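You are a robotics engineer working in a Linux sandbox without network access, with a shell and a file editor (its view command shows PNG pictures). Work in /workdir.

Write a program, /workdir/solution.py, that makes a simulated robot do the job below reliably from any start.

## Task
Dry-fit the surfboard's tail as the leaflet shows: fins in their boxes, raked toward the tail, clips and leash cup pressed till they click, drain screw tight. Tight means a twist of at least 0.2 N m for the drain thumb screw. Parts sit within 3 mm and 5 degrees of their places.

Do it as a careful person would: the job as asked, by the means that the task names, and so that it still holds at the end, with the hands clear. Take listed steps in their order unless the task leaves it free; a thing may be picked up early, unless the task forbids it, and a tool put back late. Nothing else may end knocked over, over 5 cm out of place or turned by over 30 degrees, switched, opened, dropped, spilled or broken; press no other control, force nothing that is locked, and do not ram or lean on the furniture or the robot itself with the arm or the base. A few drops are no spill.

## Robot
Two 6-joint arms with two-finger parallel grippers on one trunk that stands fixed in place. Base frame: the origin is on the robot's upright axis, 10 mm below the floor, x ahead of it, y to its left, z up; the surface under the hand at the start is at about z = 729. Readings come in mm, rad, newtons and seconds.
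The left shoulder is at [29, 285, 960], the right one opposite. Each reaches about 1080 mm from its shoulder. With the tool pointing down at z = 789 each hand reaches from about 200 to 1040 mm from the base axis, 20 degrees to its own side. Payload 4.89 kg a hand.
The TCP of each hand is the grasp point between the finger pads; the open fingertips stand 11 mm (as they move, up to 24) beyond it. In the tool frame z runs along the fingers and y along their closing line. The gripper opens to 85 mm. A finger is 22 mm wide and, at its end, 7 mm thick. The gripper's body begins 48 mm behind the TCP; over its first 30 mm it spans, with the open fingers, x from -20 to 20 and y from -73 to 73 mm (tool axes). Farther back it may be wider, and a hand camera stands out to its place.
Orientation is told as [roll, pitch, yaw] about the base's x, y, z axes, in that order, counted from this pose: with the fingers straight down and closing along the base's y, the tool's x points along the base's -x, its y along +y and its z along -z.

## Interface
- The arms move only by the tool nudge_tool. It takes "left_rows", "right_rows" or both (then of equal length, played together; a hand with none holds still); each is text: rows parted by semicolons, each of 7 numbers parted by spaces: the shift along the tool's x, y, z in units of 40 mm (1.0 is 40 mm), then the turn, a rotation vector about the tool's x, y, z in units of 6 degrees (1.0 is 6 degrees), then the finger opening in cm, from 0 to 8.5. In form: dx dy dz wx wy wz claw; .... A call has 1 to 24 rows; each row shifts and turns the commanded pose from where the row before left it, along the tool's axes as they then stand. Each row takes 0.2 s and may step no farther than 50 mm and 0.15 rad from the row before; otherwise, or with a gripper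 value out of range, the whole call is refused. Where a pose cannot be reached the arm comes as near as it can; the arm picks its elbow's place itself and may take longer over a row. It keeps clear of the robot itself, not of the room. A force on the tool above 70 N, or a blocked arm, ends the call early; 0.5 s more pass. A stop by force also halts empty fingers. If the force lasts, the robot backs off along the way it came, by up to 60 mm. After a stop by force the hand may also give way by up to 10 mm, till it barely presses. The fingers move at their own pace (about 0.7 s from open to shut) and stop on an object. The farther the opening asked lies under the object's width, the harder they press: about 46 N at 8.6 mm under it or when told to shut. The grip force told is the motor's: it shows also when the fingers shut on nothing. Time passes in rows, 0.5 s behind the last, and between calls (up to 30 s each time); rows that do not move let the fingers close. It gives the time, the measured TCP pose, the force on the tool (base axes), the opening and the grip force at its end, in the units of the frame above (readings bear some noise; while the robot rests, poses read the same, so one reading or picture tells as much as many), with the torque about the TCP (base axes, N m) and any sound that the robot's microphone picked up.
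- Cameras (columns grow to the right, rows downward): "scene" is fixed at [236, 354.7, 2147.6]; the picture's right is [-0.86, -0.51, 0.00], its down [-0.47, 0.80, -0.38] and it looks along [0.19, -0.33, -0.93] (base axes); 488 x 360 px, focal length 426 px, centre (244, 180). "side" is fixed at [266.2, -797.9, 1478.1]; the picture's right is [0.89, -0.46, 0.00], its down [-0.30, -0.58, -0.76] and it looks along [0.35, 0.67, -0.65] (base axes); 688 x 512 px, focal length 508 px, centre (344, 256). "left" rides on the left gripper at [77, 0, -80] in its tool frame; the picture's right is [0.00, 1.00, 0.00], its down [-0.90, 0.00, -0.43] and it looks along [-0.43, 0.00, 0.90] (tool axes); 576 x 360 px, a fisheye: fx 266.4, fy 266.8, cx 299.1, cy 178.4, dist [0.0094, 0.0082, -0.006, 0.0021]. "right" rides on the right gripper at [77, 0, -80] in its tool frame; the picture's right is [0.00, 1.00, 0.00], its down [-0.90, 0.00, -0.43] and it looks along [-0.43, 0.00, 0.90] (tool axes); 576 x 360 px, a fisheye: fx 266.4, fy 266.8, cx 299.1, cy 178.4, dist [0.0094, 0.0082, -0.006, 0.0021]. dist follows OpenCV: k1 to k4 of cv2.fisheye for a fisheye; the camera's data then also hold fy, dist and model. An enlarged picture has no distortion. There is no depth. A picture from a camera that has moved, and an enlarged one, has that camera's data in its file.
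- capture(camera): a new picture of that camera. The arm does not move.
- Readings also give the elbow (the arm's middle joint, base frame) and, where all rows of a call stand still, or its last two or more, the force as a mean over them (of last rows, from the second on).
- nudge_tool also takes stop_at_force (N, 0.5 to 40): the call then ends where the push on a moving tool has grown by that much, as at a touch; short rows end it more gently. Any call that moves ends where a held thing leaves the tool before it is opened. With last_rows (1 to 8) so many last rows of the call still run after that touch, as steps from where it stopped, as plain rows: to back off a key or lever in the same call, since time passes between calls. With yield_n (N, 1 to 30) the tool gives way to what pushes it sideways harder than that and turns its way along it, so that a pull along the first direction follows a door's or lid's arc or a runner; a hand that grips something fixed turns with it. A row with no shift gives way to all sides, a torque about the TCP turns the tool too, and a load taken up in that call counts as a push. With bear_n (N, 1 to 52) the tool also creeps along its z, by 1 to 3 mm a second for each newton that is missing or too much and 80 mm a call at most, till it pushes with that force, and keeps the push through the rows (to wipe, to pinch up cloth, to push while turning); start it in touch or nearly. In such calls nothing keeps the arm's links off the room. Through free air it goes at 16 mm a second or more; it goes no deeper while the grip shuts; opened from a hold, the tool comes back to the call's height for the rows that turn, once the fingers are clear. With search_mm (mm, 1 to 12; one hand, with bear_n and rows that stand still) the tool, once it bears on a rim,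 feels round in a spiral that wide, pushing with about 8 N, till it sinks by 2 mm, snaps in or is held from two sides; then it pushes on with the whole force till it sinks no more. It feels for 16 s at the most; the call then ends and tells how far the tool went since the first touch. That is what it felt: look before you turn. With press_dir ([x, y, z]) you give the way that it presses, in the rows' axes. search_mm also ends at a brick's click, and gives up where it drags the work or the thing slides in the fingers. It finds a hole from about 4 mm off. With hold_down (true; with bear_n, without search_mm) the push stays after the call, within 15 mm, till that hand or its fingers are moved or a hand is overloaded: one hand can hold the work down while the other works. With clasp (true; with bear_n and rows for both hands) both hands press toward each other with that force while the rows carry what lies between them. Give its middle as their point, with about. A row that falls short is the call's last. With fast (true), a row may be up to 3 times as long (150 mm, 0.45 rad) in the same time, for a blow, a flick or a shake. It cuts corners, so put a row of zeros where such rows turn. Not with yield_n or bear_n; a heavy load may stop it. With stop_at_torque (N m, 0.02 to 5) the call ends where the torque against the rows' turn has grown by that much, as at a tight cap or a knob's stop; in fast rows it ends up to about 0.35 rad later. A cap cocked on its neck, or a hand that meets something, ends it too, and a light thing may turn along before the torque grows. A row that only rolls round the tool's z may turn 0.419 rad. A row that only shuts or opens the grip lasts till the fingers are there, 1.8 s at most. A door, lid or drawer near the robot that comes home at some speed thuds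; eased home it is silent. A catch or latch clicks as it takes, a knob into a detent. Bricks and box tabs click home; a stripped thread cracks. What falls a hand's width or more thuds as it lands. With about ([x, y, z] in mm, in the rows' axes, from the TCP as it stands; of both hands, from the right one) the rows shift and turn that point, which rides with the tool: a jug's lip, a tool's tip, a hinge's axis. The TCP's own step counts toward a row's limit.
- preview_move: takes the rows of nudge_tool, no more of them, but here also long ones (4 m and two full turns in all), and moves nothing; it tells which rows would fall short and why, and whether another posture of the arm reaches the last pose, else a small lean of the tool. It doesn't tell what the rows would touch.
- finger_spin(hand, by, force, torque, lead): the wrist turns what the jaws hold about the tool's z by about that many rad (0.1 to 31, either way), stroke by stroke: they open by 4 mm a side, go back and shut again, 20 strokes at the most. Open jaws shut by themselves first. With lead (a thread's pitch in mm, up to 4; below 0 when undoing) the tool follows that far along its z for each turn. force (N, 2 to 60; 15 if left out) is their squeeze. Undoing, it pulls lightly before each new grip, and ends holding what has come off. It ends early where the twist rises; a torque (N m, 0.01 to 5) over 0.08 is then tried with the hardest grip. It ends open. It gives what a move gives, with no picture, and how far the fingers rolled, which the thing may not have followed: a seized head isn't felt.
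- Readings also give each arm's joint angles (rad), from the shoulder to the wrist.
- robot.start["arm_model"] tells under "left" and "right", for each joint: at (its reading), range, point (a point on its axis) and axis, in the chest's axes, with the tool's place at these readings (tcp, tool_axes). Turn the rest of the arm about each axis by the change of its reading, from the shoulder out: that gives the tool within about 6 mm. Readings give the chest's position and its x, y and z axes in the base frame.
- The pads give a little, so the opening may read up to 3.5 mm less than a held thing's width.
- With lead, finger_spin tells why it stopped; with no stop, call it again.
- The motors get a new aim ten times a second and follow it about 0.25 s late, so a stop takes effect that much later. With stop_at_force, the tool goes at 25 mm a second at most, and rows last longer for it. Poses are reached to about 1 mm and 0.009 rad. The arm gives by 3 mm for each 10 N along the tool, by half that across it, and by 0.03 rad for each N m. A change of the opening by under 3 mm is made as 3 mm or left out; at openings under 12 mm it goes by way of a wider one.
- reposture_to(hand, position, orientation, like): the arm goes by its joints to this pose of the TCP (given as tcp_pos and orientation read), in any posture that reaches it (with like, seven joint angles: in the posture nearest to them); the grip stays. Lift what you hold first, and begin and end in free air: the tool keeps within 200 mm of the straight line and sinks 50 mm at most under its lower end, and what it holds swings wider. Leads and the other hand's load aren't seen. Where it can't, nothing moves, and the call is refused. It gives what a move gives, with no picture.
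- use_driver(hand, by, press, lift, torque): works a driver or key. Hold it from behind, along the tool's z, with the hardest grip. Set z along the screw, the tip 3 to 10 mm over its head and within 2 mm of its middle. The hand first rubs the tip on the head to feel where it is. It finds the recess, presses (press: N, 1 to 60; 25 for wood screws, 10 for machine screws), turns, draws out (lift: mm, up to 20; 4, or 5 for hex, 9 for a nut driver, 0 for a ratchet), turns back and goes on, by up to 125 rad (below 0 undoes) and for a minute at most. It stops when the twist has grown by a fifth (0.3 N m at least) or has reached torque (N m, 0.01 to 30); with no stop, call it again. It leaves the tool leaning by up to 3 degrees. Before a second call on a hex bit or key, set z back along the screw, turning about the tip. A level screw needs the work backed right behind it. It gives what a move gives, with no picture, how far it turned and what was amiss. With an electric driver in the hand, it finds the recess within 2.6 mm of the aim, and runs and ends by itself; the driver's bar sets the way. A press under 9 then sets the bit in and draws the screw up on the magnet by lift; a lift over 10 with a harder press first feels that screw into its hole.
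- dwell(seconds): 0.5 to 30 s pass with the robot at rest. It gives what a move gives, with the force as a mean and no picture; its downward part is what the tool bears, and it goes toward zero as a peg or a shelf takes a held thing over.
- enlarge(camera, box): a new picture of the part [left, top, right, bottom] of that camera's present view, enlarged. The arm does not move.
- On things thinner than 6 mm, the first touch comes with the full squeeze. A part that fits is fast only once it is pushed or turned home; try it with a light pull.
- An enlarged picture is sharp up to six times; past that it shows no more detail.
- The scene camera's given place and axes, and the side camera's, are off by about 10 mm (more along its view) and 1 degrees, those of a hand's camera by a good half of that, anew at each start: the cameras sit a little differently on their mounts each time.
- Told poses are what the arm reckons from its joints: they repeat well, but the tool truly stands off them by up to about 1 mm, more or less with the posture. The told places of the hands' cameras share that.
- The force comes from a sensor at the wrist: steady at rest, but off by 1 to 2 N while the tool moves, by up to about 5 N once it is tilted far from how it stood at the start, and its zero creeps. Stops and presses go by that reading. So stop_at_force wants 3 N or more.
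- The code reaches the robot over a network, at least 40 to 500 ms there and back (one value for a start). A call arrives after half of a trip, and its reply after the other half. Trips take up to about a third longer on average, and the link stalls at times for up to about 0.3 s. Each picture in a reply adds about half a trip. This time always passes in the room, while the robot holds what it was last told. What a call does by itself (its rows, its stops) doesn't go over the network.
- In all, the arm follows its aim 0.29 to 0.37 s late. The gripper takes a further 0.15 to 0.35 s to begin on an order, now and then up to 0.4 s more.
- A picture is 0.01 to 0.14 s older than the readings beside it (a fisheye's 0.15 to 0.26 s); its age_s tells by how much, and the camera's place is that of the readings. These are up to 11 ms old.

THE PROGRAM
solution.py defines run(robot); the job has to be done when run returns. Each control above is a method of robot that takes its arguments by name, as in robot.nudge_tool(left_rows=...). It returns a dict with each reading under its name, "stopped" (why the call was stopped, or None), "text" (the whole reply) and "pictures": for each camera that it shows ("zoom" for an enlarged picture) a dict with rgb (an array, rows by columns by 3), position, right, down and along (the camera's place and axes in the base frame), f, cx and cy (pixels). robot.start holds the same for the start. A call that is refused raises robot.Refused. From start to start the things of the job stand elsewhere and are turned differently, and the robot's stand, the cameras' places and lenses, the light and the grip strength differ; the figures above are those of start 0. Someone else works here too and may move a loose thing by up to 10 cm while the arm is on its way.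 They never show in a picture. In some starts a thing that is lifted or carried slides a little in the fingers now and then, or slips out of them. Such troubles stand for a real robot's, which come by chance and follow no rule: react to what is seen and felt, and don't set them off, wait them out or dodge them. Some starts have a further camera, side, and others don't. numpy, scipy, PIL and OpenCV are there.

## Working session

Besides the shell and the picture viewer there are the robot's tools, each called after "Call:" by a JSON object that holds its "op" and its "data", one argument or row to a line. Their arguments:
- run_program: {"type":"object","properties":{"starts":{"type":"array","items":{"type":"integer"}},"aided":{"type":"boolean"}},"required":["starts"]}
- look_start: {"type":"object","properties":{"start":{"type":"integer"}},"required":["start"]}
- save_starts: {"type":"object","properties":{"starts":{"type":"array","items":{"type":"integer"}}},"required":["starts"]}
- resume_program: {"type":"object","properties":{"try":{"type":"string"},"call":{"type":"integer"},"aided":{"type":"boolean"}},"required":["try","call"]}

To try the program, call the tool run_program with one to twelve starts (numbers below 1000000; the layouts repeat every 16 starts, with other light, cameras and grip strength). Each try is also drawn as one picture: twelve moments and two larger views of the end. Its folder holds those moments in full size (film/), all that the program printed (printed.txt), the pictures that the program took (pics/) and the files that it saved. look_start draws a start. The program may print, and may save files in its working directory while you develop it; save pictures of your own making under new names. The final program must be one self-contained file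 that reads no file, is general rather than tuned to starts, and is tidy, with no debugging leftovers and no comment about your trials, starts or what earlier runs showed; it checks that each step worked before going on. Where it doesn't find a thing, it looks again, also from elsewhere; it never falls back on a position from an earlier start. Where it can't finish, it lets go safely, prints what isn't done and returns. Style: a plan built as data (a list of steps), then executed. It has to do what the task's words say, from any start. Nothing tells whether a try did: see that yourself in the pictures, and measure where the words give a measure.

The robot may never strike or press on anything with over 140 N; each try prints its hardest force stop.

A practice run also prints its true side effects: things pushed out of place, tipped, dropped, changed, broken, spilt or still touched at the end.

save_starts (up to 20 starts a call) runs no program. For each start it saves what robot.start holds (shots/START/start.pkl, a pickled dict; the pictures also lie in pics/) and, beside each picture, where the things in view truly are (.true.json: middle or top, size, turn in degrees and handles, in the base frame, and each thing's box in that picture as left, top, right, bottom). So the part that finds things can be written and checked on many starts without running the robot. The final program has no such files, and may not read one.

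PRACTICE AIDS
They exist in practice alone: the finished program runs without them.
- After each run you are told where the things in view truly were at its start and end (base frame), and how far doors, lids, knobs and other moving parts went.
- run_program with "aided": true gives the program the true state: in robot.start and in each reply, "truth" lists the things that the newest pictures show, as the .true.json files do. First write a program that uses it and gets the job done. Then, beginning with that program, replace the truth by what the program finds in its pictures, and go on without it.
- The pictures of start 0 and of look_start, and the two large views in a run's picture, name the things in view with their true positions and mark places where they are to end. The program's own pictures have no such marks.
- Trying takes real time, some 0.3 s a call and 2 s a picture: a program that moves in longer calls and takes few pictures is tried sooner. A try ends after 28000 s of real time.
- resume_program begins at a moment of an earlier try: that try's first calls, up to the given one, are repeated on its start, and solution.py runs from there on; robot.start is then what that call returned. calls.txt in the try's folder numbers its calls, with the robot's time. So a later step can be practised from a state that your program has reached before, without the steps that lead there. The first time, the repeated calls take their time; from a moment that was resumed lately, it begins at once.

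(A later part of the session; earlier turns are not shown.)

```bash
cd /workdir && ls && wc -l src/*.py && cat src/a_*.py src/b_*.py
```

```text
__pycache__
an1.py
ba0.py
ba1.py
bak
base0.py
base1.py
common.py
dev.py
dims.py
ed.py
exp.py
harness.py
lg.sh
mk.sh
mont.py
off1.py
old
pics
runs
shots
show.py
solution.py
src
start0
sv.pkl
t_board.py
t_dim.py
t_edge.py
t_fin.py
t_fin2.py
t_hand.py
t_miss.py
t_plan.py
t_rack.py
t_spot.py
t_stock.py
t_x.py
v
vis0.py
  133 src/a_geom.py
  195 src/b_vision.py
  306 src/c_kit.py
  205 src/d_arm.py
  153 src/e_bench.py
  473 src/f_job.py
 1465 total
"""Dry-fit a five-fin surfboard tail with a two-armed robot.

Lengths are in mm, angles in rad, forces in N.  A pose is a 4 x 4 matrix.
"""
import copy
import itertools
from dataclasses import dataclass, field

import cv2
import numpy as np
from scipy.ndimage import gaussian_filter1d
from scipy.optimize import least_squares
from scipy.spatial import cKDTree
from scipy.spatial.transform import Rotation

HANDS = ("left", "right")
OTHER = {"left": "right", "right": "left"}
SIDE = {"left": 1.0, "right": -1.0}
UP = np.array([0.0, 0.0, 1.0])


class Setback(Exception):
    """An action did not have the effect that was expected of it."""


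# ---------------------------------------------------------------- geometry

def pose(place=(0, 0, 0), turn=(0, 0, 0)):
    T = np.eye(4)
    T[:3, :3] = cv2.Rodrigues(np.array(turn, float))[0]
    T[:3, 3] = place
    return T


def shift(x=0.0, y=0.0, z=0.0):
    T = np.eye(4)
    T[:3, 3] = x, y, z
    return T


def upright(place, yaw):
    return pose(place, (0, 0, yaw))


def inv(T):
    out = np.eye(4)
    out[:3, :3] = T[:3, :3].T
    out[:3, 3] = -T[:3, :3].T @ T[:3, 3]
    return out


def apply(T, points):
    return np.asarray(points, float) @ T[:3, :3].T + T[:3, 3]


def turn_of(T):
    return Rotation.from_matrix(T[:3, :3]).as_rotvec()


def yaw_of(T):
    return np.arctan2(T[1, 0], T[0, 0])


def tilt_of(T):
    return np.arccos(np.clip(T[2, 2], -1, 1))


def wrap(angle, period=2 * np.pi):
    return (angle + period / 2) % period - period / 2


def unit(v):
    return v / (np.linalg.norm(v, axis=-1, keepdims=True) + 1e-12)


def gap(A, B):
    """Distance and angle between two poses."""
    return np.linalg.norm(A[:3, 3] - B[:3, 3]), np.linalg.norm(turn_of(inv(A) @ B))


def swing(a, b):
    """Rotation vector of the shortest turn that takes direction a to direction b."""
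    axis = np.cross(a, b)
    return unit(axis) * np.arctan2(np.linalg.norm(axis), np.dot(a, b))


def lattice(low, high, step):
    """Points, at most step apart, that fill a block."""
    lines = [np.linspace(a, b, int(np.ceil((b - a) / step)) + 1) for a, b in zip(low, high)]
    return np.stack(np.meshgrid(*lines), -1).reshape(-1, 3)


def distances(points, blocks):
    """For each block (low corner, high corner) how far the nearest point lies outside it."""
    beyond = np.maximum(blocks[:, None, 0] - points, points - blocks[:, None, 1])
    return (np.linalg.norm(np.maximum(beyond, 0), axis=2) + np.minimum(beyond.max(2), 0)).min(1, initial=1e3)


def padded(points, margin):
    """The corners of an upright block that holds the points with a margin."""
    return corners([(points.min(0) - margin, points.max(0) + margin)])


def corners(blocks):
    return np.array([corner for block in blocks for corner in itertools.product(*np.transpose(block))])


DOWN = np.diag([-1.0, 1.0, -1.0, 1.0])


def tool(place, yaw=0.0, pitch=0.0, roll=0.0):
    """Tool pose: fingers down, pitched about the closing line, rolled, and turned by yaw."""
    return upright(place, yaw) @ pose(turn=(roll, 0, 0)) @ pose(turn=(0, pitch, 0)) @ DOWN


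def split(T):
    """A tool pose as six numbers (place, lean, yaw) that can be blended without winding up the wrist."""
    lean = swing(-UP, T[:3, 2])
    return np.r_[T[:3, 3], lean[:2], yaw_of(pose(turn=-lean) @ T @ DOWN)]


def join(v):
    return pose(v[:3], (v[3], v[4], 0)) @ upright((0, 0, 0), v[5]) @ DOWN


def between(A, B, step, turn=0.13):
    """Tool poses from A (left out) to B, at most step and turn apart."""
    a, b = split(A), split(B)
    d = b - a
    n = int(max(1, np.ceil(np.linalg.norm(d[:3]) / step),
                np.ceil((np.linalg.norm(d[3:5]) + abs(d[5])) / turn)))
    return [join(a + d * k / n) for k in range(1, n + 1)]


# ------------------------------------------------------------------ vision
# A set of edges is an array with one row per sample: point (3), tangent (3),
# outward direction (3) and sign (+1 brighter outward, -1 darker outward, 0 either).

def segment(a, b, outward, sign=0, step=None):
    a, b = np.array(a, float), np.array(b, float)
    length = np.linalg.norm(b - a)
    count = max(1, int(length / step if step else length ** 0.65))
    points = a + (b - a) * ((np.arange(count) + 0.5) / count)[:, None]
    return np.c_[points, np.tile(np.r_[unit(b - a), outward, sign], (count, 1))]


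def rectangle(length, width, sign=0, at=(0, 0, 0), corner=1.0):
    x, y = length / 2, width / 2
    sides = [segment((corner - x, s * y, 0), (x - corner, s * y, 0), (0, s, 0), sign) for s in (1, -1)]
    sides += [segment((s * x, corner - y, 0), (s * x, y - corner, 0), (s, 0, 0), sign, width / 9) for s in (1, -1)]
    return moved(shift(*at), np.vstack(sides))


def circle(diameter, sign=0, at=(0, 0, 0), count=40):
    angle = (np.arange(count) + 0.5) * 2 * np.pi / count
    outward = np.c_[np.cos(angle), np.sin(angle), np.zeros(count)]
    return np.c_[outward * diameter / 2 + at, np.cross(UP, outward), outward, np.full(count, sign)]


def moved(T, edges):
    R = T[:3, :3].T
    return np.c_[apply(T, edges[:, :3]), edges[:, 3:6] @ R, edges[:, 6:9] @ R, edges[:, 9]]


def blocked(origin, points, blocks):
    """Which points are hidden from origin by one of the blocks (pose, low corner, high corner)."""
    hidden = np.zeros(len(points), bool)
    for T, low, high in blocks:
        start = apply(inv(T), origin)
        way = apply(inv(T), points) - start + 1e-9
        a, b = (low - start) / way, (high - start) / way
        enter, leave = np.minimum(a, b).max(1), np.maximum(a, b).min(1)
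        hidden |= (enter < leave) & (enter < 1) & (leave > 0)
    return hidden


class Shot:
    """A picture with its camera, and with the blocks and points (screen) that may be in the way."""

    def __init__(self, picture, mount, blocks=(), screen=()):
        self.image = picture["rgb"].astype(np.float32)
        self.size = np.array(self.image.shape[1::-1])
        axes = Rotation.from_matrix(np.stack([picture[k] for k in ("right", "down", "along")], 1))
        self.told = pose(picture["position"], axes.as_rotvec())
        self.eye = self.told @ mount
        self.focal = np.array([picture["f"], picture.get("fy", picture["f"])])
        self.centre = np.array([picture["cx"], picture["cy"]]) - 0.5
        self.fisheye = picture["dist"] if picture.get("model") == "fisheye" else None
        self.blocks, self.screen = list(blocks), np.reshape(screen, (-1, 3))
        self.sign = 0           # what a part's outline looks like, as an edge's sign

    def lens(self, points):
        """Pixels of points that are given in the camera's frame."""
        xy, z = points[..., :2], points[..., 2:]
        if self.fisheye is None:
            return self.centre + self.focal * xy / np.maximum(z, 1e-3)
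        radius = np.linalg.norm(xy, axis=-1, keepdims=True) + 1e-9
        angle = np.arctan2(radius, z)
        bent = angle * np.polyval(np.r_[self.fisheye[::-1], 1], angle ** 2)
        return self.centre + self.focal * xy * bent / radius

    def pixels(self, points):
        return self.lens(apply(inv(self.eye), points))

    def within(self, pixels, border=2):
        return np.all((pixels > border) & (pixels < self.size - 1 - border), -1)

    def shows(self, points):
        eye = self.eye[:3, 3]
        screen = self.screen[self.screen[:, 2] > points[:, 2].min(initial=np.inf) + 6]
        screen = screen[self.within(self.pixels(screen), -40)]
        beside = ((screen - eye) ** 2).sum(1) - (unit(points - eye) @ (screen - eye).T) ** 2
        hidden = ((beside < 6.5 ** 2) & (screen[:, 2] > points[:, 2:] + 6)).any(1)
        return self.within(self.pixels(points), 5) & ~hidden & ~blocked(eye, points, self.blocks)

    def sample(self, pixels):
        return cv2.remap(self.image, pixels.astype(np.float32), None, cv2.INTER_LINEAR,
                         borderMode=cv2.BORDER_REPLICATE)

    def colours(self, points):
        return self.sample(self.pixels(points)[None])[0]

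    def tinted(self, hue):
        """The same view in grey, the brighter the more a thing leans toward that hue."""
        shot = copy.copy(self)
        weights = 80 * np.cos(np.radians(hue - np.array([0, 120, 240], np.float32)))
        shot.image = np.dstack([np.clip(100 + np.log(self.image + 20) @ weights, 0, None)] * 3)
        shot.sign = -1
        return shot

    def plan_view(self, centre, radius, step):
        """The level plane through centre as seen from above: picture, its points, and where it is valid."""
        line = np.arange(-radius, radius + step / 2, step)
        x, y = np.meshgrid(line, line)
        points = np.stack([x, y, 0 * x], -1) + centre
        pixels = self.pixels(points)
        return self.sample(pixels), points, self.within(pixels)

    def trace(self, edges, reach):
        """Look across each edge (camera's frame) for the picture's own edge, up to reach mm away.

        Returns which were found, their pixels, their normals and the pixels per mm.
        """
        at = self.lens(edges[:, :3])
        along = unit(self.lens(edges[:, :3] + 0.3 * edges[:, 3:6]) - at)
        across = along[:, ::-1] * (1, -1)
        outward = self.lens(edges[:, :3] + 0.3 * edges[:, 6:9]) - at
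        across *= np.where((across * outward).sum(1) < 0, -1, 1)[:, None]
        zoom = self.focal[0] / np.maximum(edges[:, 2], 1.0)
        typical = np.median(zoom)
        blur, span = max(0.8, 0.14 * typical), max(2.0, reach * typical)
        offsets = np.arange(-int(2 * span + 6 * blur), int(2 * span + 6 * blur) + 1) / 2
        line = at[:, None] + offsets[None, :, None] * across[:, None]
        strips = np.linspace(-1, 1, 5) * max(1.5, 0.6 * typical)
        profile = np.mean([self.sample(line + s * along[:, None]) for s in strips], 0)
        slope = gaussian_filter1d(profile, 2 * blur, axis=1, order=1) * 5 * blur
        sign = edges[:, 9:]
        strength = np.where(sign == 0, np.sqrt((slope ** 2).mean(2)), sign * slope.mean(2))
        before, here, after = strength[:, :-2], strength[:, 1:-1], strength[:, 2:]
        faintest = np.minimum(4.0, 0.8 + 0.05 * profile.mean(2)[:, 1:-1])
        peak = (here > before) & (here >= after) & (here > faintest) & (abs(offsets[1:-1]) <= span)
        best = np.argmax(peak * here * np.exp(-(offsets[1:-1] / span) ** 2), 1)
        pick = np.arange(len(edges)), best
        curve = np.minimum(before[pick] - 2 * here[pick] + after[pick], -1e-6)
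        found = peak[pick] & self.within(at)
        offset = np.where(found, offsets[best + 1] + 0.25 * (before[pick] - after[pick]) / curve, 0)
        return found, at + offset[:, None] * across, across, zoom


def refine(views, guess, spread, reaches=(3.0, 1.5, 0.8)):
    """Move a pose till its edges lie on those of the pictures; each view is a shot with its edges.

    spread tells how far off the guess may be, along and about its own axes.
    Returns the pose and the share of the visible edges that agree with it, in their worse half.
    """
    views = [(shot, edges[shot.shows(apply(guess, edges[:, :3]))]) for shot, edges in views]
    views = [(shot, inv(shot.eye) @ guess, edges) for shot, edges in views if len(edges) >= 8]
    if not views:
        return guess, 0.0
    points, spread, x = np.vstack([edges[:, :3] for *_, edges in views]), np.array(spread, float), np.zeros(6)
    for reach in reaches:
        traces = [shot.trace(moved(seen @ pose(x[:3], x[3:]), edges), reach) for shot, seen, edges in views]
        found, at, across, zoom = map(np.concatenate, zip(*traces))

        def misses(v):
            pixels = np.vstack([shot.lens(apply(seen @ pose(v[:3], v[3:]), edges[:, :3])) for shot, seen, edges in views])
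            return (((pixels - at) * across).sum(1) / zoom)[found]

        slope = np.stack([misses(x + 1e-3 * d) - misses(x - 1e-3 * d) for d in np.diag(spread)], 1) / 2e-3
        for softness in (0.6, 0.4, 0.25, 0.2, 0.2):
            miss = misses(x)
            tolerance = np.maximum(softness * reach, 0.4 / zoom[found])
            weighted = slope.T * (800.0 / len(points) / (1 + (miss / tolerance) ** 2))
            x = x - spread * np.linalg.solve(weighted @ slope + np.eye(6), weighted @ miss + x / spread)
    agree = np.zeros(len(points))
    agree[found] = np.maximum(0, 1 - (misses(x) / np.maximum(0.7, 1.8 / zoom[found])) ** 2)
    lengthwise = np.argsort(points[:, np.ptp(points, axis=0).argmax()])
    return guess @ pose(x[:3], x[3:]), min(half.mean() for half in np.array_split(agree[lengthwise], 2))


def detect(shot, edges, centre, radius, yaws, count, step):
    """The likeliest upright poses, near centre and at its height, of a flat pattern of edges."""
    half = int(np.linalg.norm(edges[:, :2], axis=1).max() / step) + 2
    image, points, valid = shot.plan_view(centre, radius + half * step, step / 2)
    image, points, valid = cv2.GaussianBlur(image, (0, 0), 1.6)[::2, ::2], points[::2, ::2], valid[::2, ::2]
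    gy, gx = (g * valid[..., None] for g in np.gradient(np.log(image + 20), axis=(0, 1)))
    power = (gx ** 2 + gy ** 2).mean(2) + 0.025 ** 2
    fields = np.dstack([gx.mean(2) / np.sqrt(power), gy.mean(2) / np.sqrt(power),
                        (gx ** 2 - gy ** 2).mean(2) / power, 2 * (gx * gy).mean(2) / power]).astype(np.float32)
    scores = []
    for yaw in yaws:
        turned = moved(upright((0, 0, 0), yaw), edges)
        column, row = np.round(turned[:, :2] / step).astype(int).T + half
        nx, ny, sign = turned[:, 6], turned[:, 7], turned[:, 9]
        template = np.zeros((2 * half + 1, 2 * half + 1, 4), np.float32)
        np.add.at(template, (row, column),
                  np.c_[sign * nx, sign * ny, (sign == 0) * (nx ** 2 - ny ** 2), (sign == 0) * 2 * nx * ny])
        scores.append(cv2.matchTemplate(fields, template / len(edges), cv2.TM_CCORR))
    score, which = np.max(scores, 0), np.argmax(scores, 0)
    found = []
    for _ in range(count):
        row, column = np.unravel_index(score.argmax(), score.shape)
        if score[row, column] < 0.25:
            break
        found.append(upright(points[row + half, column + half], yaws[which[row, column]]))
        cv2.circle(score, (int(column), int(row)), 11, -1.0, -1)
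    return found
```

```bash
cd /workdir && cat src/c_*.py
```

```text
# ----------------------------------------------------------------- the kit
# Shapes at the kit's nominal size; its true scale is measured.  The board's frame lies
# in its top at the middle pocket, with x toward the nose.

POCKETS = {                     # name: x, y, length
    "front left": (140, 165, 136), "front right": (140, -165, 136),
    "rear left": (-15, 110, 116), "rear right": (-15, -110, 116),
    "middle": (0, 0, 166),
}
HOLES = {"drain": (180, 0, 22), "leash": (-145, 0, 28)}     # name: x, y, diameter
HOSTS = ("short box", "medium box", "long box", "collar", "cup")       # these go into the board itself
UNKEYED = ("collar", "screw")      # these look and fit the same however they are turned about their axes
BOARD_HEIGHT = 80.0
BOARD_OUTLINE = np.array([(-190, 92), (-178, 113), (-140, 136), (-60, 169), (0, 189), (100, 212), (400, 250)])
TABS = {"small fin": 69, "large fin": 89, "keel": 119}
RACK_SLOTS = {104: "small fin", 52: "small fin", 0: "large fin", -52: "large fin", -104: "keel"}
RAIL_FEET = {"screw": 7.5, "clip": 9.5}     # how high above the table these stand in their rail
STOCK = {"short box": 2, "medium box": 2, "long box": 1, "collar": 1, "cup": 1, "screw": 1,
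         "small fin": 2, "large fin": 2, "keel": 1, "clip": 5, "rack": 1}
LEVEL = (3, 3, 0.5, 0.005, 0.005, 0.2)      # how unsure the pose of a thing on a level surface is
FACES = np.pi / 2 * np.array([  # the ways to rest, in the order of the turns that it takes to get upright
    (0, 0, 0), (0, 1, 0), (0, -1, 0), (1, 0, 0), (-1, 0, 0), (2, 0, 0)])
SOCKET = 12.2                   # from a box's end to the middle of its clip socket
FIN_PROFILE = np.array([        # in chords behind the blade's front, and in blade heights
    (0, 0), (.06, .127), (.169, .289), (.291, .44), (.432, .584), (.636, .745), (.839, .867), (1.02, .945),
    (1.214, .998), (1.27, 1), (1.321, .953), (1.291, .872), (1.197, .747), (1.077, .597), (.989, .446),
    (.95, .296), (.961, .148), (1, 0)])


class Solid:
    """An upright block, or without a width a cylinder, with rounded edges."""

    def __init__(self, length, width, low, high, rounding, chamfer=0):
        half = np.array([length, width or length]) / 2
        self.low, self.high, self.rounding = np.r_[-half, low], np.r_[half, high], rounding
        self.round = not width
        corners = circle(2, count=32)[:, :2] if self.round else np.array([(1, -1), (1, 1), (-1, 1), (-1, -1)])
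        self.core = corners * (half - rounding)
        if chamfer:
            self.core = np.hstack([self.core + chamfer * unit(np.roll(self.core, way, 0) - self.core)
                                   for way in (1, -1)]).reshape(-1, 2)

    def silhouette(self, eye, step=None):
        r, ends = self.rounding, np.roll(self.core, -1, 0)
        normals = np.cross(np.c_[unit(ends - self.core), 0 * ends[:, 0]], UP)
        front = ((eye[:2] - self.core) * normals[:, :2]).sum(1) > r
        levels = {-1: self.low[2] + r, 1: self.high[2] - r}
        lines = [(np.r_[a, z], np.r_[b, z], normal + way * UP)
                 for way, z in levels.items() for a, b, normal, seen in zip(self.core, ends, normals, front)
                 if seen != ((eye[2] - z) * way > r)]
        lines += [(np.r_[a, levels[-1]], np.r_[a, levels[1]], normals[i] + normals[i - 1])
                  for i, a in enumerate(self.core) if front[i] != front[i - 1]]
        edges = np.vstack([segment(*line, 0, step) for line in lines])
        normal = unit(np.cross(edges[:, 3:6], edges[:, :3] - eye))
        edges[:, 6:9] = normal * np.sign((normal * edges[:, 6:9]).sum(1, keepdims=True))
        edges[:, :3] += r * edges[:, 6:9]
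        return edges

    def covers(self, eye, points):
        """Which of the points lie before or behind this solid, seen from eye."""
        size = np.array([0.92, 0.38, 1]) if self.round else 1
        blocks = [(pose(turn=turn * UP), self.low * size, self.high * size)
                  for turn in np.arange(4 if self.round else 1) * np.pi / 4]
        return blocked(eye, 2 * points - eye, blocks)

    def points(self):
        points = lattice(self.low, self.high, max(4.0, min(self.high[:2]) / 10))
        points = points[((points == self.low) | (points == self.high)).any(1)]
        if self.round:
            radius = np.linalg.norm(points[:, :2], axis=1, keepdims=True)
            points[:, :2] *= self.high[0] / np.maximum(radius, self.high[0])
        return points


@dataclass(eq=False)
class Kind:
    """A sort of part.  Its frame lies in the middle of its foot, with z up and x along it."""
    name: str
    solids: list
    depth: float                    # how far it goes into its seat
    hue: tuple = None               # middle and half width in degrees, least saturation
    marks: np.ndarray = field(default_factory=lambda: np.zeros((0, 10)))
    blade: np.ndarray = None        # a fin's outline

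    def __post_init__(self):
        self.points = np.vstack([solid.points() for solid in self.solids])
        if self.blade is not None:
            outline = self.blade[:, ::2].astype(np.float32)
            inner = [p for p in lattice(self.blade.min(0), self.blade.max(0), 5.0)
                     if cv2.pointPolygonTest(outline, (p[0], p[2]), False) > 0]
            self.points = np.vstack([self.points, inner, self.rim()[:, :3]])
        self.body = self.solids[-1]
        self.low, self.high = self.points.min(0), self.points.max(0)
        self.middle = (self.low + self.high) / 2
        self.faces = FACES[3:5] if self.blade is not None else FACES[[0, 1, 2, 5]] if self.body.round else FACES

    def rim(self):
        return np.vstack([segment(a, b, np.cross((0, 1, 0), unit(b - a))) for a, b in zip(self.blade, self.blade[1:])])

    def edges(self, eye):
        """The edges that show from eye, which is given in the part's frame."""
        if self.blade is not None:
            tab = self.body.silhouette(eye, 1.2)
            toe = tab[tab[:, 0] > self.blade[0, 0] - 4]
            if abs(unit(eye - self.middle)[1]) < 0.3:
                return toe
            return np.vstack([toe[::3], tab[tab[:, 2] < self.depth - 1][::4], self.rim()])
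        edges = [solid.silhouette(eye, 1.5 if self.name == "clip" else None) for solid in self.solids]
        if len(self.solids) > 1:        # shank and head: keep the outline that they have together
            edges = [own[~other.covers(eye, own[:, :3])] for own, other in zip(edges, self.solids[::-1])]
        if unit(eye - self.body.high[2] * UP)[2] > 0.1:
            edges.append(self.marks)
        return np.vstack(edges)

    def coloured(self, colours):
        """Which of the colours could be this part's."""
        if self.hue is None:
            return np.ones(colours.shape[:-1], bool)
        hsv = cv2.cvtColor(colours.reshape(1, -1, 3) / 255, cv2.COLOR_RGB2HSV).reshape(colours.shape)
        return (abs(wrap(hsv[..., 0] - self.hue[0], 360)) < self.hue[1]) & (hsv[..., 1] > self.hue[2])

    def colour_share(self, shot, T):
        """How much of the part, if it is at T, has the right colour in the picture."""
        points = apply(T, self.points + 0.2 * (self.points.mean(0) - self.points))
        if self.blade is None:
            points = points[points[:, 2] > points[:, 2].max() - 3]
        points = points[shot.shows(points)]
        return self.coloured(shot.colours(points)).mean() if len(points) else 0.0

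    def filtered(self, shot):
        """The view in which this part's outline stands out best."""
        return shot.tinted(self.hue[0]) if self.hue and not len(self.marks) else shot

    def resting(self, face):
        """The part's pose when it rests, turned by face, on the level plane with its middle over the origin."""
        T = pose(turn=face) @ shift(*-self.middle)
        return shift(z=-apply(T, self.points)[:, 2].min()) @ T

    def measure(self, shots, T, about, spread, reaches=(3.0, 1.5, 0.8), sunk=-1.0):
        """The part's pose improved from pictures, moving along and about the axes of the frame about."""
        views = []
        for shot in shots:
            edges = self.edges(apply(inv(T), shot.eye[:3, 3])) + np.r_[np.zeros(9), shot.sign]
            views.append((shot, moved(inv(about) @ T, edges[edges[:, 2] > sunk])))
        fitted, share = refine(views, about, spread, reaches)
        seen = fitted @ inv(about) @ T
        if self.name in UNKEYED:
            seen = seen @ pose(turn=-yaw_of(inv(T) @ seen) * UP)
        if self.name == "rack":     # the fins hide much of its outline, but not the ends of its slots
            share = refine([(shot, self.marks) for shot in shots], seen, spread, (2, 1))[1]
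        return seen, share

    def slid(self, shot, T, pads, swivel=0.01):
        """The pose and score of the part between the pads, where it may have slid from T."""
        size, view, best = 1 if self.blade is None else 3, self.filtered(shot), (T, 0.0)
        spread = (3, 0.5 + 30 * swivel, 3, swivel / 2, 0.1, swivel)
        for x, z, pitch in itertools.product((0, 5, -5), (0, 5, -5), (0, 0.17, -0.17, 0.36, -0.36)):
            start = pads @ pose((size * x, 0, size * z), (0, pitch, 0)) @ inv(pads) @ T
            rough, _ = self.measure([view], start, pads, spread, (4 * size, 2 * size, size))
            seen, share = self.measure([view], rough, pads, spread, (size, 0.8, 0.5))
            best = max(best, (seen, share - 0.2 * gap(T, seen)[1]), key=lambda fit: fit[1])
            if best[1] > 0.9:
                break
        return best

    def spot(self, shot, centre, radius, count=1, face=(0, 0, 0)):
        """Poses and scores of such parts that rest, turned by face, on the level surface through centre."""
        rest, view = self.resting(face), self.filtered(shot)
        pattern = moved(rest, self.edges(apply(inv(rest), 400 * UP))) + np.r_[np.zeros(9), view.sign]
        height, size = pattern[:, 2].mean(), np.linalg.norm(pattern[:, :2], axis=1).max()
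        step, lopsided = max(1.25, size / 50), self.blade is not None or len(self.solids) > 1 and np.any(face)
        yaws = np.arange(0, np.pi * (1 + lopsided), 3 * step / size)
        places = detect(view, pattern, centre + height * UP, radius, yaws, count, step)
        if np.any(face) and not lopsided or self.name == "rack":
            places += [place @ pose(turn=np.pi * UP) for place in places]
        found = []
        for place in places:
            T, share = self.measure([view], place @ shift(z=-height) @ rest, place, LEVEL, (2.4 * step, 1.2 * step, 1))
            if self.colour_share(shot, T) > 0.4:
                found.append((T, share * shot.shows(apply(T, self.points[::7])).mean()))
        return found

    def triangulate(self, shots, guesses):
        """The pose and score of a part that may lie on or lean against anything; the guesses are from the first shot."""
        views, best = [self.filtered(shot) for shot in shots], (None, 0.0)
        size = np.clip(self.high[0] / 5, 5, 12)
        for rises, leans in (((0,), (0,)), ((10, 22, 40), (0, 0.3, -0.3, 0.3j, -0.3j)),
                             ((25, 45), 0.65 * np.exp(0.25j * np.pi * np.arange(8)))):
            for T, rise, lean in itertools.product(guesses, rises, leans):
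                middle = apply(T, self.middle)
                about = shift(*middle + rise * unit(shots[0].eye[:3, 3] - middle))
                T = about @ pose(turn=(lean.real, lean.imag, 0)) @ shift(*-middle) @ T
                for reaches in ((size, size, size / 2), (size / 3, 1.2, 0.8)):
                    T, share = self.measure(views, T, about, (10, 10, 10, 0.2, 0.2, 0.2), reaches)
                marked = len(self.marks) and any(unit(apply(inv(T), view.eye[:3, 3]))[2] > 0.25 for view in views)
                best = max(best, (T, share + 0.1 * marked), key=lambda fit: fit[1])
            if best[1] > 0.85:
                break
        return best


def make_kit(scale):
    def solid(*sizes):
        return Solid(*np.multiply(sizes, scale))

    def marks(*edges):
        return np.vstack(edges) * np.r_[[scale] * 3, [1] * 7]

    def box(name, length, hue=None):
        sockets = [rectangle(14.1, 9.15, 1, (end * (length / 2 - SOCKET), 0, 24)) for end in (1, -1)]
        return Kind(name, [solid(length, 30, 0, 24, 0.6, 1.4)], 20 * scale, hue,
                    marks(rectangle(length - 46, 7.7, 1, (0, 0, 24)), *sockets))

    def fin(name, chord, height, hue):
        (u, v), tab = FIN_PROFILE.T, TABS[name]
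        blade = np.c_[tab / 2 - 10.4 - chord * u, 0 * u, 14 + height * v] * scale
        return Kind(name, [solid(tab, 7, 0, 14, 0.4)], 14 * scale, hue, blade=blade)

    bar = [segment((-7, y, 20.5), (7, y, 20.5), (0, np.sign(y), 0), -1, 1.5) for y in (0.9, -0.9)]
    slots = [rectangle(TABS[name] + 2, 8.6, 1, (0, y, 28)) for y, name in RACK_SLOTS.items()]
    kinds = [
        Kind("rack", [solid(150, 248, 0, 28, 1.5)], 0, (30, 22, 0.2),
             marks(*(slot[slot[:, 0] > slot[:, 0].max() - 12] for slot in slots))),
        box("short box", 116), box("medium box", 136), box("long box", 166, (220, 30, 0.15)),
        fin("small fin", 88, 92, (48, 15, 0.45)), fin("large fin", 104, 112, (178, 35, 0.35)),
        fin("keel", 124, 150, (3, 18, 0.4)),
        Kind("collar", [solid(22, 0, 0, 24, 1.4)], 20 * scale, (48, 20, 0.3),
             marks(circle(20, 0, (0, 0, 24)), circle(12.6, 0, (0, 0, 24)))),
        Kind("cup", [solid(28, 0, 0, 24, 1.4)], 20 * scale, None,
             marks(circle(22.7, 1, (0, 0, 24)), *bar)),
        Kind("screw", [solid(9.6, 0, 0, 12, 0.8), solid(26.6, 0, 12, 26, 1.0)], 12 * scale),
        Kind("clip", [solid(13.2, 8.2, 0, 10, 0.5), solid(34, 16, 10, 24.3, 1.8)], 10 * scale, (25, 15, 0.5)),
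    ]
    return {kind.name: kind for kind in kinds}


def board_edges(scale):
    edges = [rectangle(length * scale + 0.85, 30 * scale + 0.85, 1, (x * scale, y * scale, 0), 3.5)
             for x, y, length in POCKETS.values()]
    edges += [circle(diameter * scale + 0.55, 1, (x * scale, y * scale, 0)) for x, y, diameter in HOLES.values()]
    return np.vstack(edges)


def find_board(shot, centre):
    """The board's pose at nominal scale, from the pattern of its dark pockets; None if it is not seen."""
    step = 2.0
    image, points, valid = shot.plan_view(centre, 560, step)
    grey = cv2.GaussianBlur(image[..., 0], (0, 0), 0.8)
    around = cv2.morphologyEx(grey, cv2.MORPH_CLOSE, cv2.getStructuringElement(cv2.MORPH_ELLIPSE, (27, 27)))
    dark = cv2.morphologyEx(((grey < 0.72 * around) & valid).astype(np.uint8), cv2.MORPH_OPEN, np.ones((6, 6)))
    spots = []
    for contour in cv2.findContours(dark, cv2.RETR_LIST, cv2.CHAIN_APPROX_NONE)[0]:
        (column, row), sides, _ = cv2.minAreaRect(contour)
        if 12 < min(sides) * step < 45 and cv2.contourArea(contour) > 0.65 * np.prod(sides):
            spots.append((complex(*points[0, 0, :2]) + step * complex(column, row), max(sides) * step))
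    if len(spots) < 4:
        return None
    places, lengths = map(np.array, zip(*spots))
    marks = np.array([*POCKETS.values(), *HOLES.values()], float)
    pattern = marks[:, 0] + 1j * marks[:, 1]
    best, board = 3.0, None
    for (i, j), (a, b) in itertools.product(itertools.combinations(range(len(POCKETS)), 2),
                                            itertools.permutations(places[lengths > 70], 2)):
        factor = (a - b) / (pattern[i] - pattern[j])
        if not 0.7 < abs(factor) < 1.4:
            continue
        origin = a - factor * pattern[i]
        miss = abs((origin + factor * pattern)[:, None] - places) + abs(abs(factor) * marks[:, 2:] - lengths) / 2
        score = np.exp(-(miss.min(1) / 16) ** 2).sum()
        if score > best:
            eye = shot.eye[:3, 3]
            place = eye + ((origin.real, origin.imag, centre[2]) - eye) / abs(factor)
            best, board = score, upright(place, np.angle(factor))
    return board


def sight_board(shot, board, scale):
    """The pose that a board of nominal size would have in this picture, and how well it fits."""
    eye = shot.eye[:3, 3]
    expected = upright(eye + (board[:3, 3] - eye) / scale, yaw_of(board))
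    guesses = [T for T in (expected, find_board(shot, expected[:3, 3])) if T is not None]
    fits = [refine([(shot, board_edges(1.0))], T, (10, 10, 10, 0.03, 0.03, 0.03), (12, 6, 3, 1.5, 1)) for T in guesses]
    return max(fits, key=lambda fit: fit[1])


def solve_mount(sights, board, scale, spread):
    """The camera's true seat on its hand, the board's pose and the scale that explain all the sights.

    spread tells how far off the given board pose (6) and scale (1) may be.
    """
    marks = board_edges(1.0)[::4, :3]
    views = [(shot, marks[shot.shows(apply(seen, marks))], seen) for shot, seen in sights]
    spread = np.r_[[6.0] * 3, [0.012] * 3, spread]

    def unpack(x):
        x = x * spread
        return pose(x[:3], x[3:6]), board @ pose(x[6:9], x[9:12]), scale + x[12]

    def misses(x):
        mount, T, size = unpack(x)
        pixels = [shot.lens(apply(inv(shot.told @ mount) @ T, size * points)) - shot.pixels(apply(seen, points))
                  for shot, points, seen in views]
        return np.concatenate([x] + [4 * miss.ravel() / np.sqrt(len(miss)) for miss in pixels])

    return unpack(least_squares(misses, np.zeros(13)).x)
```

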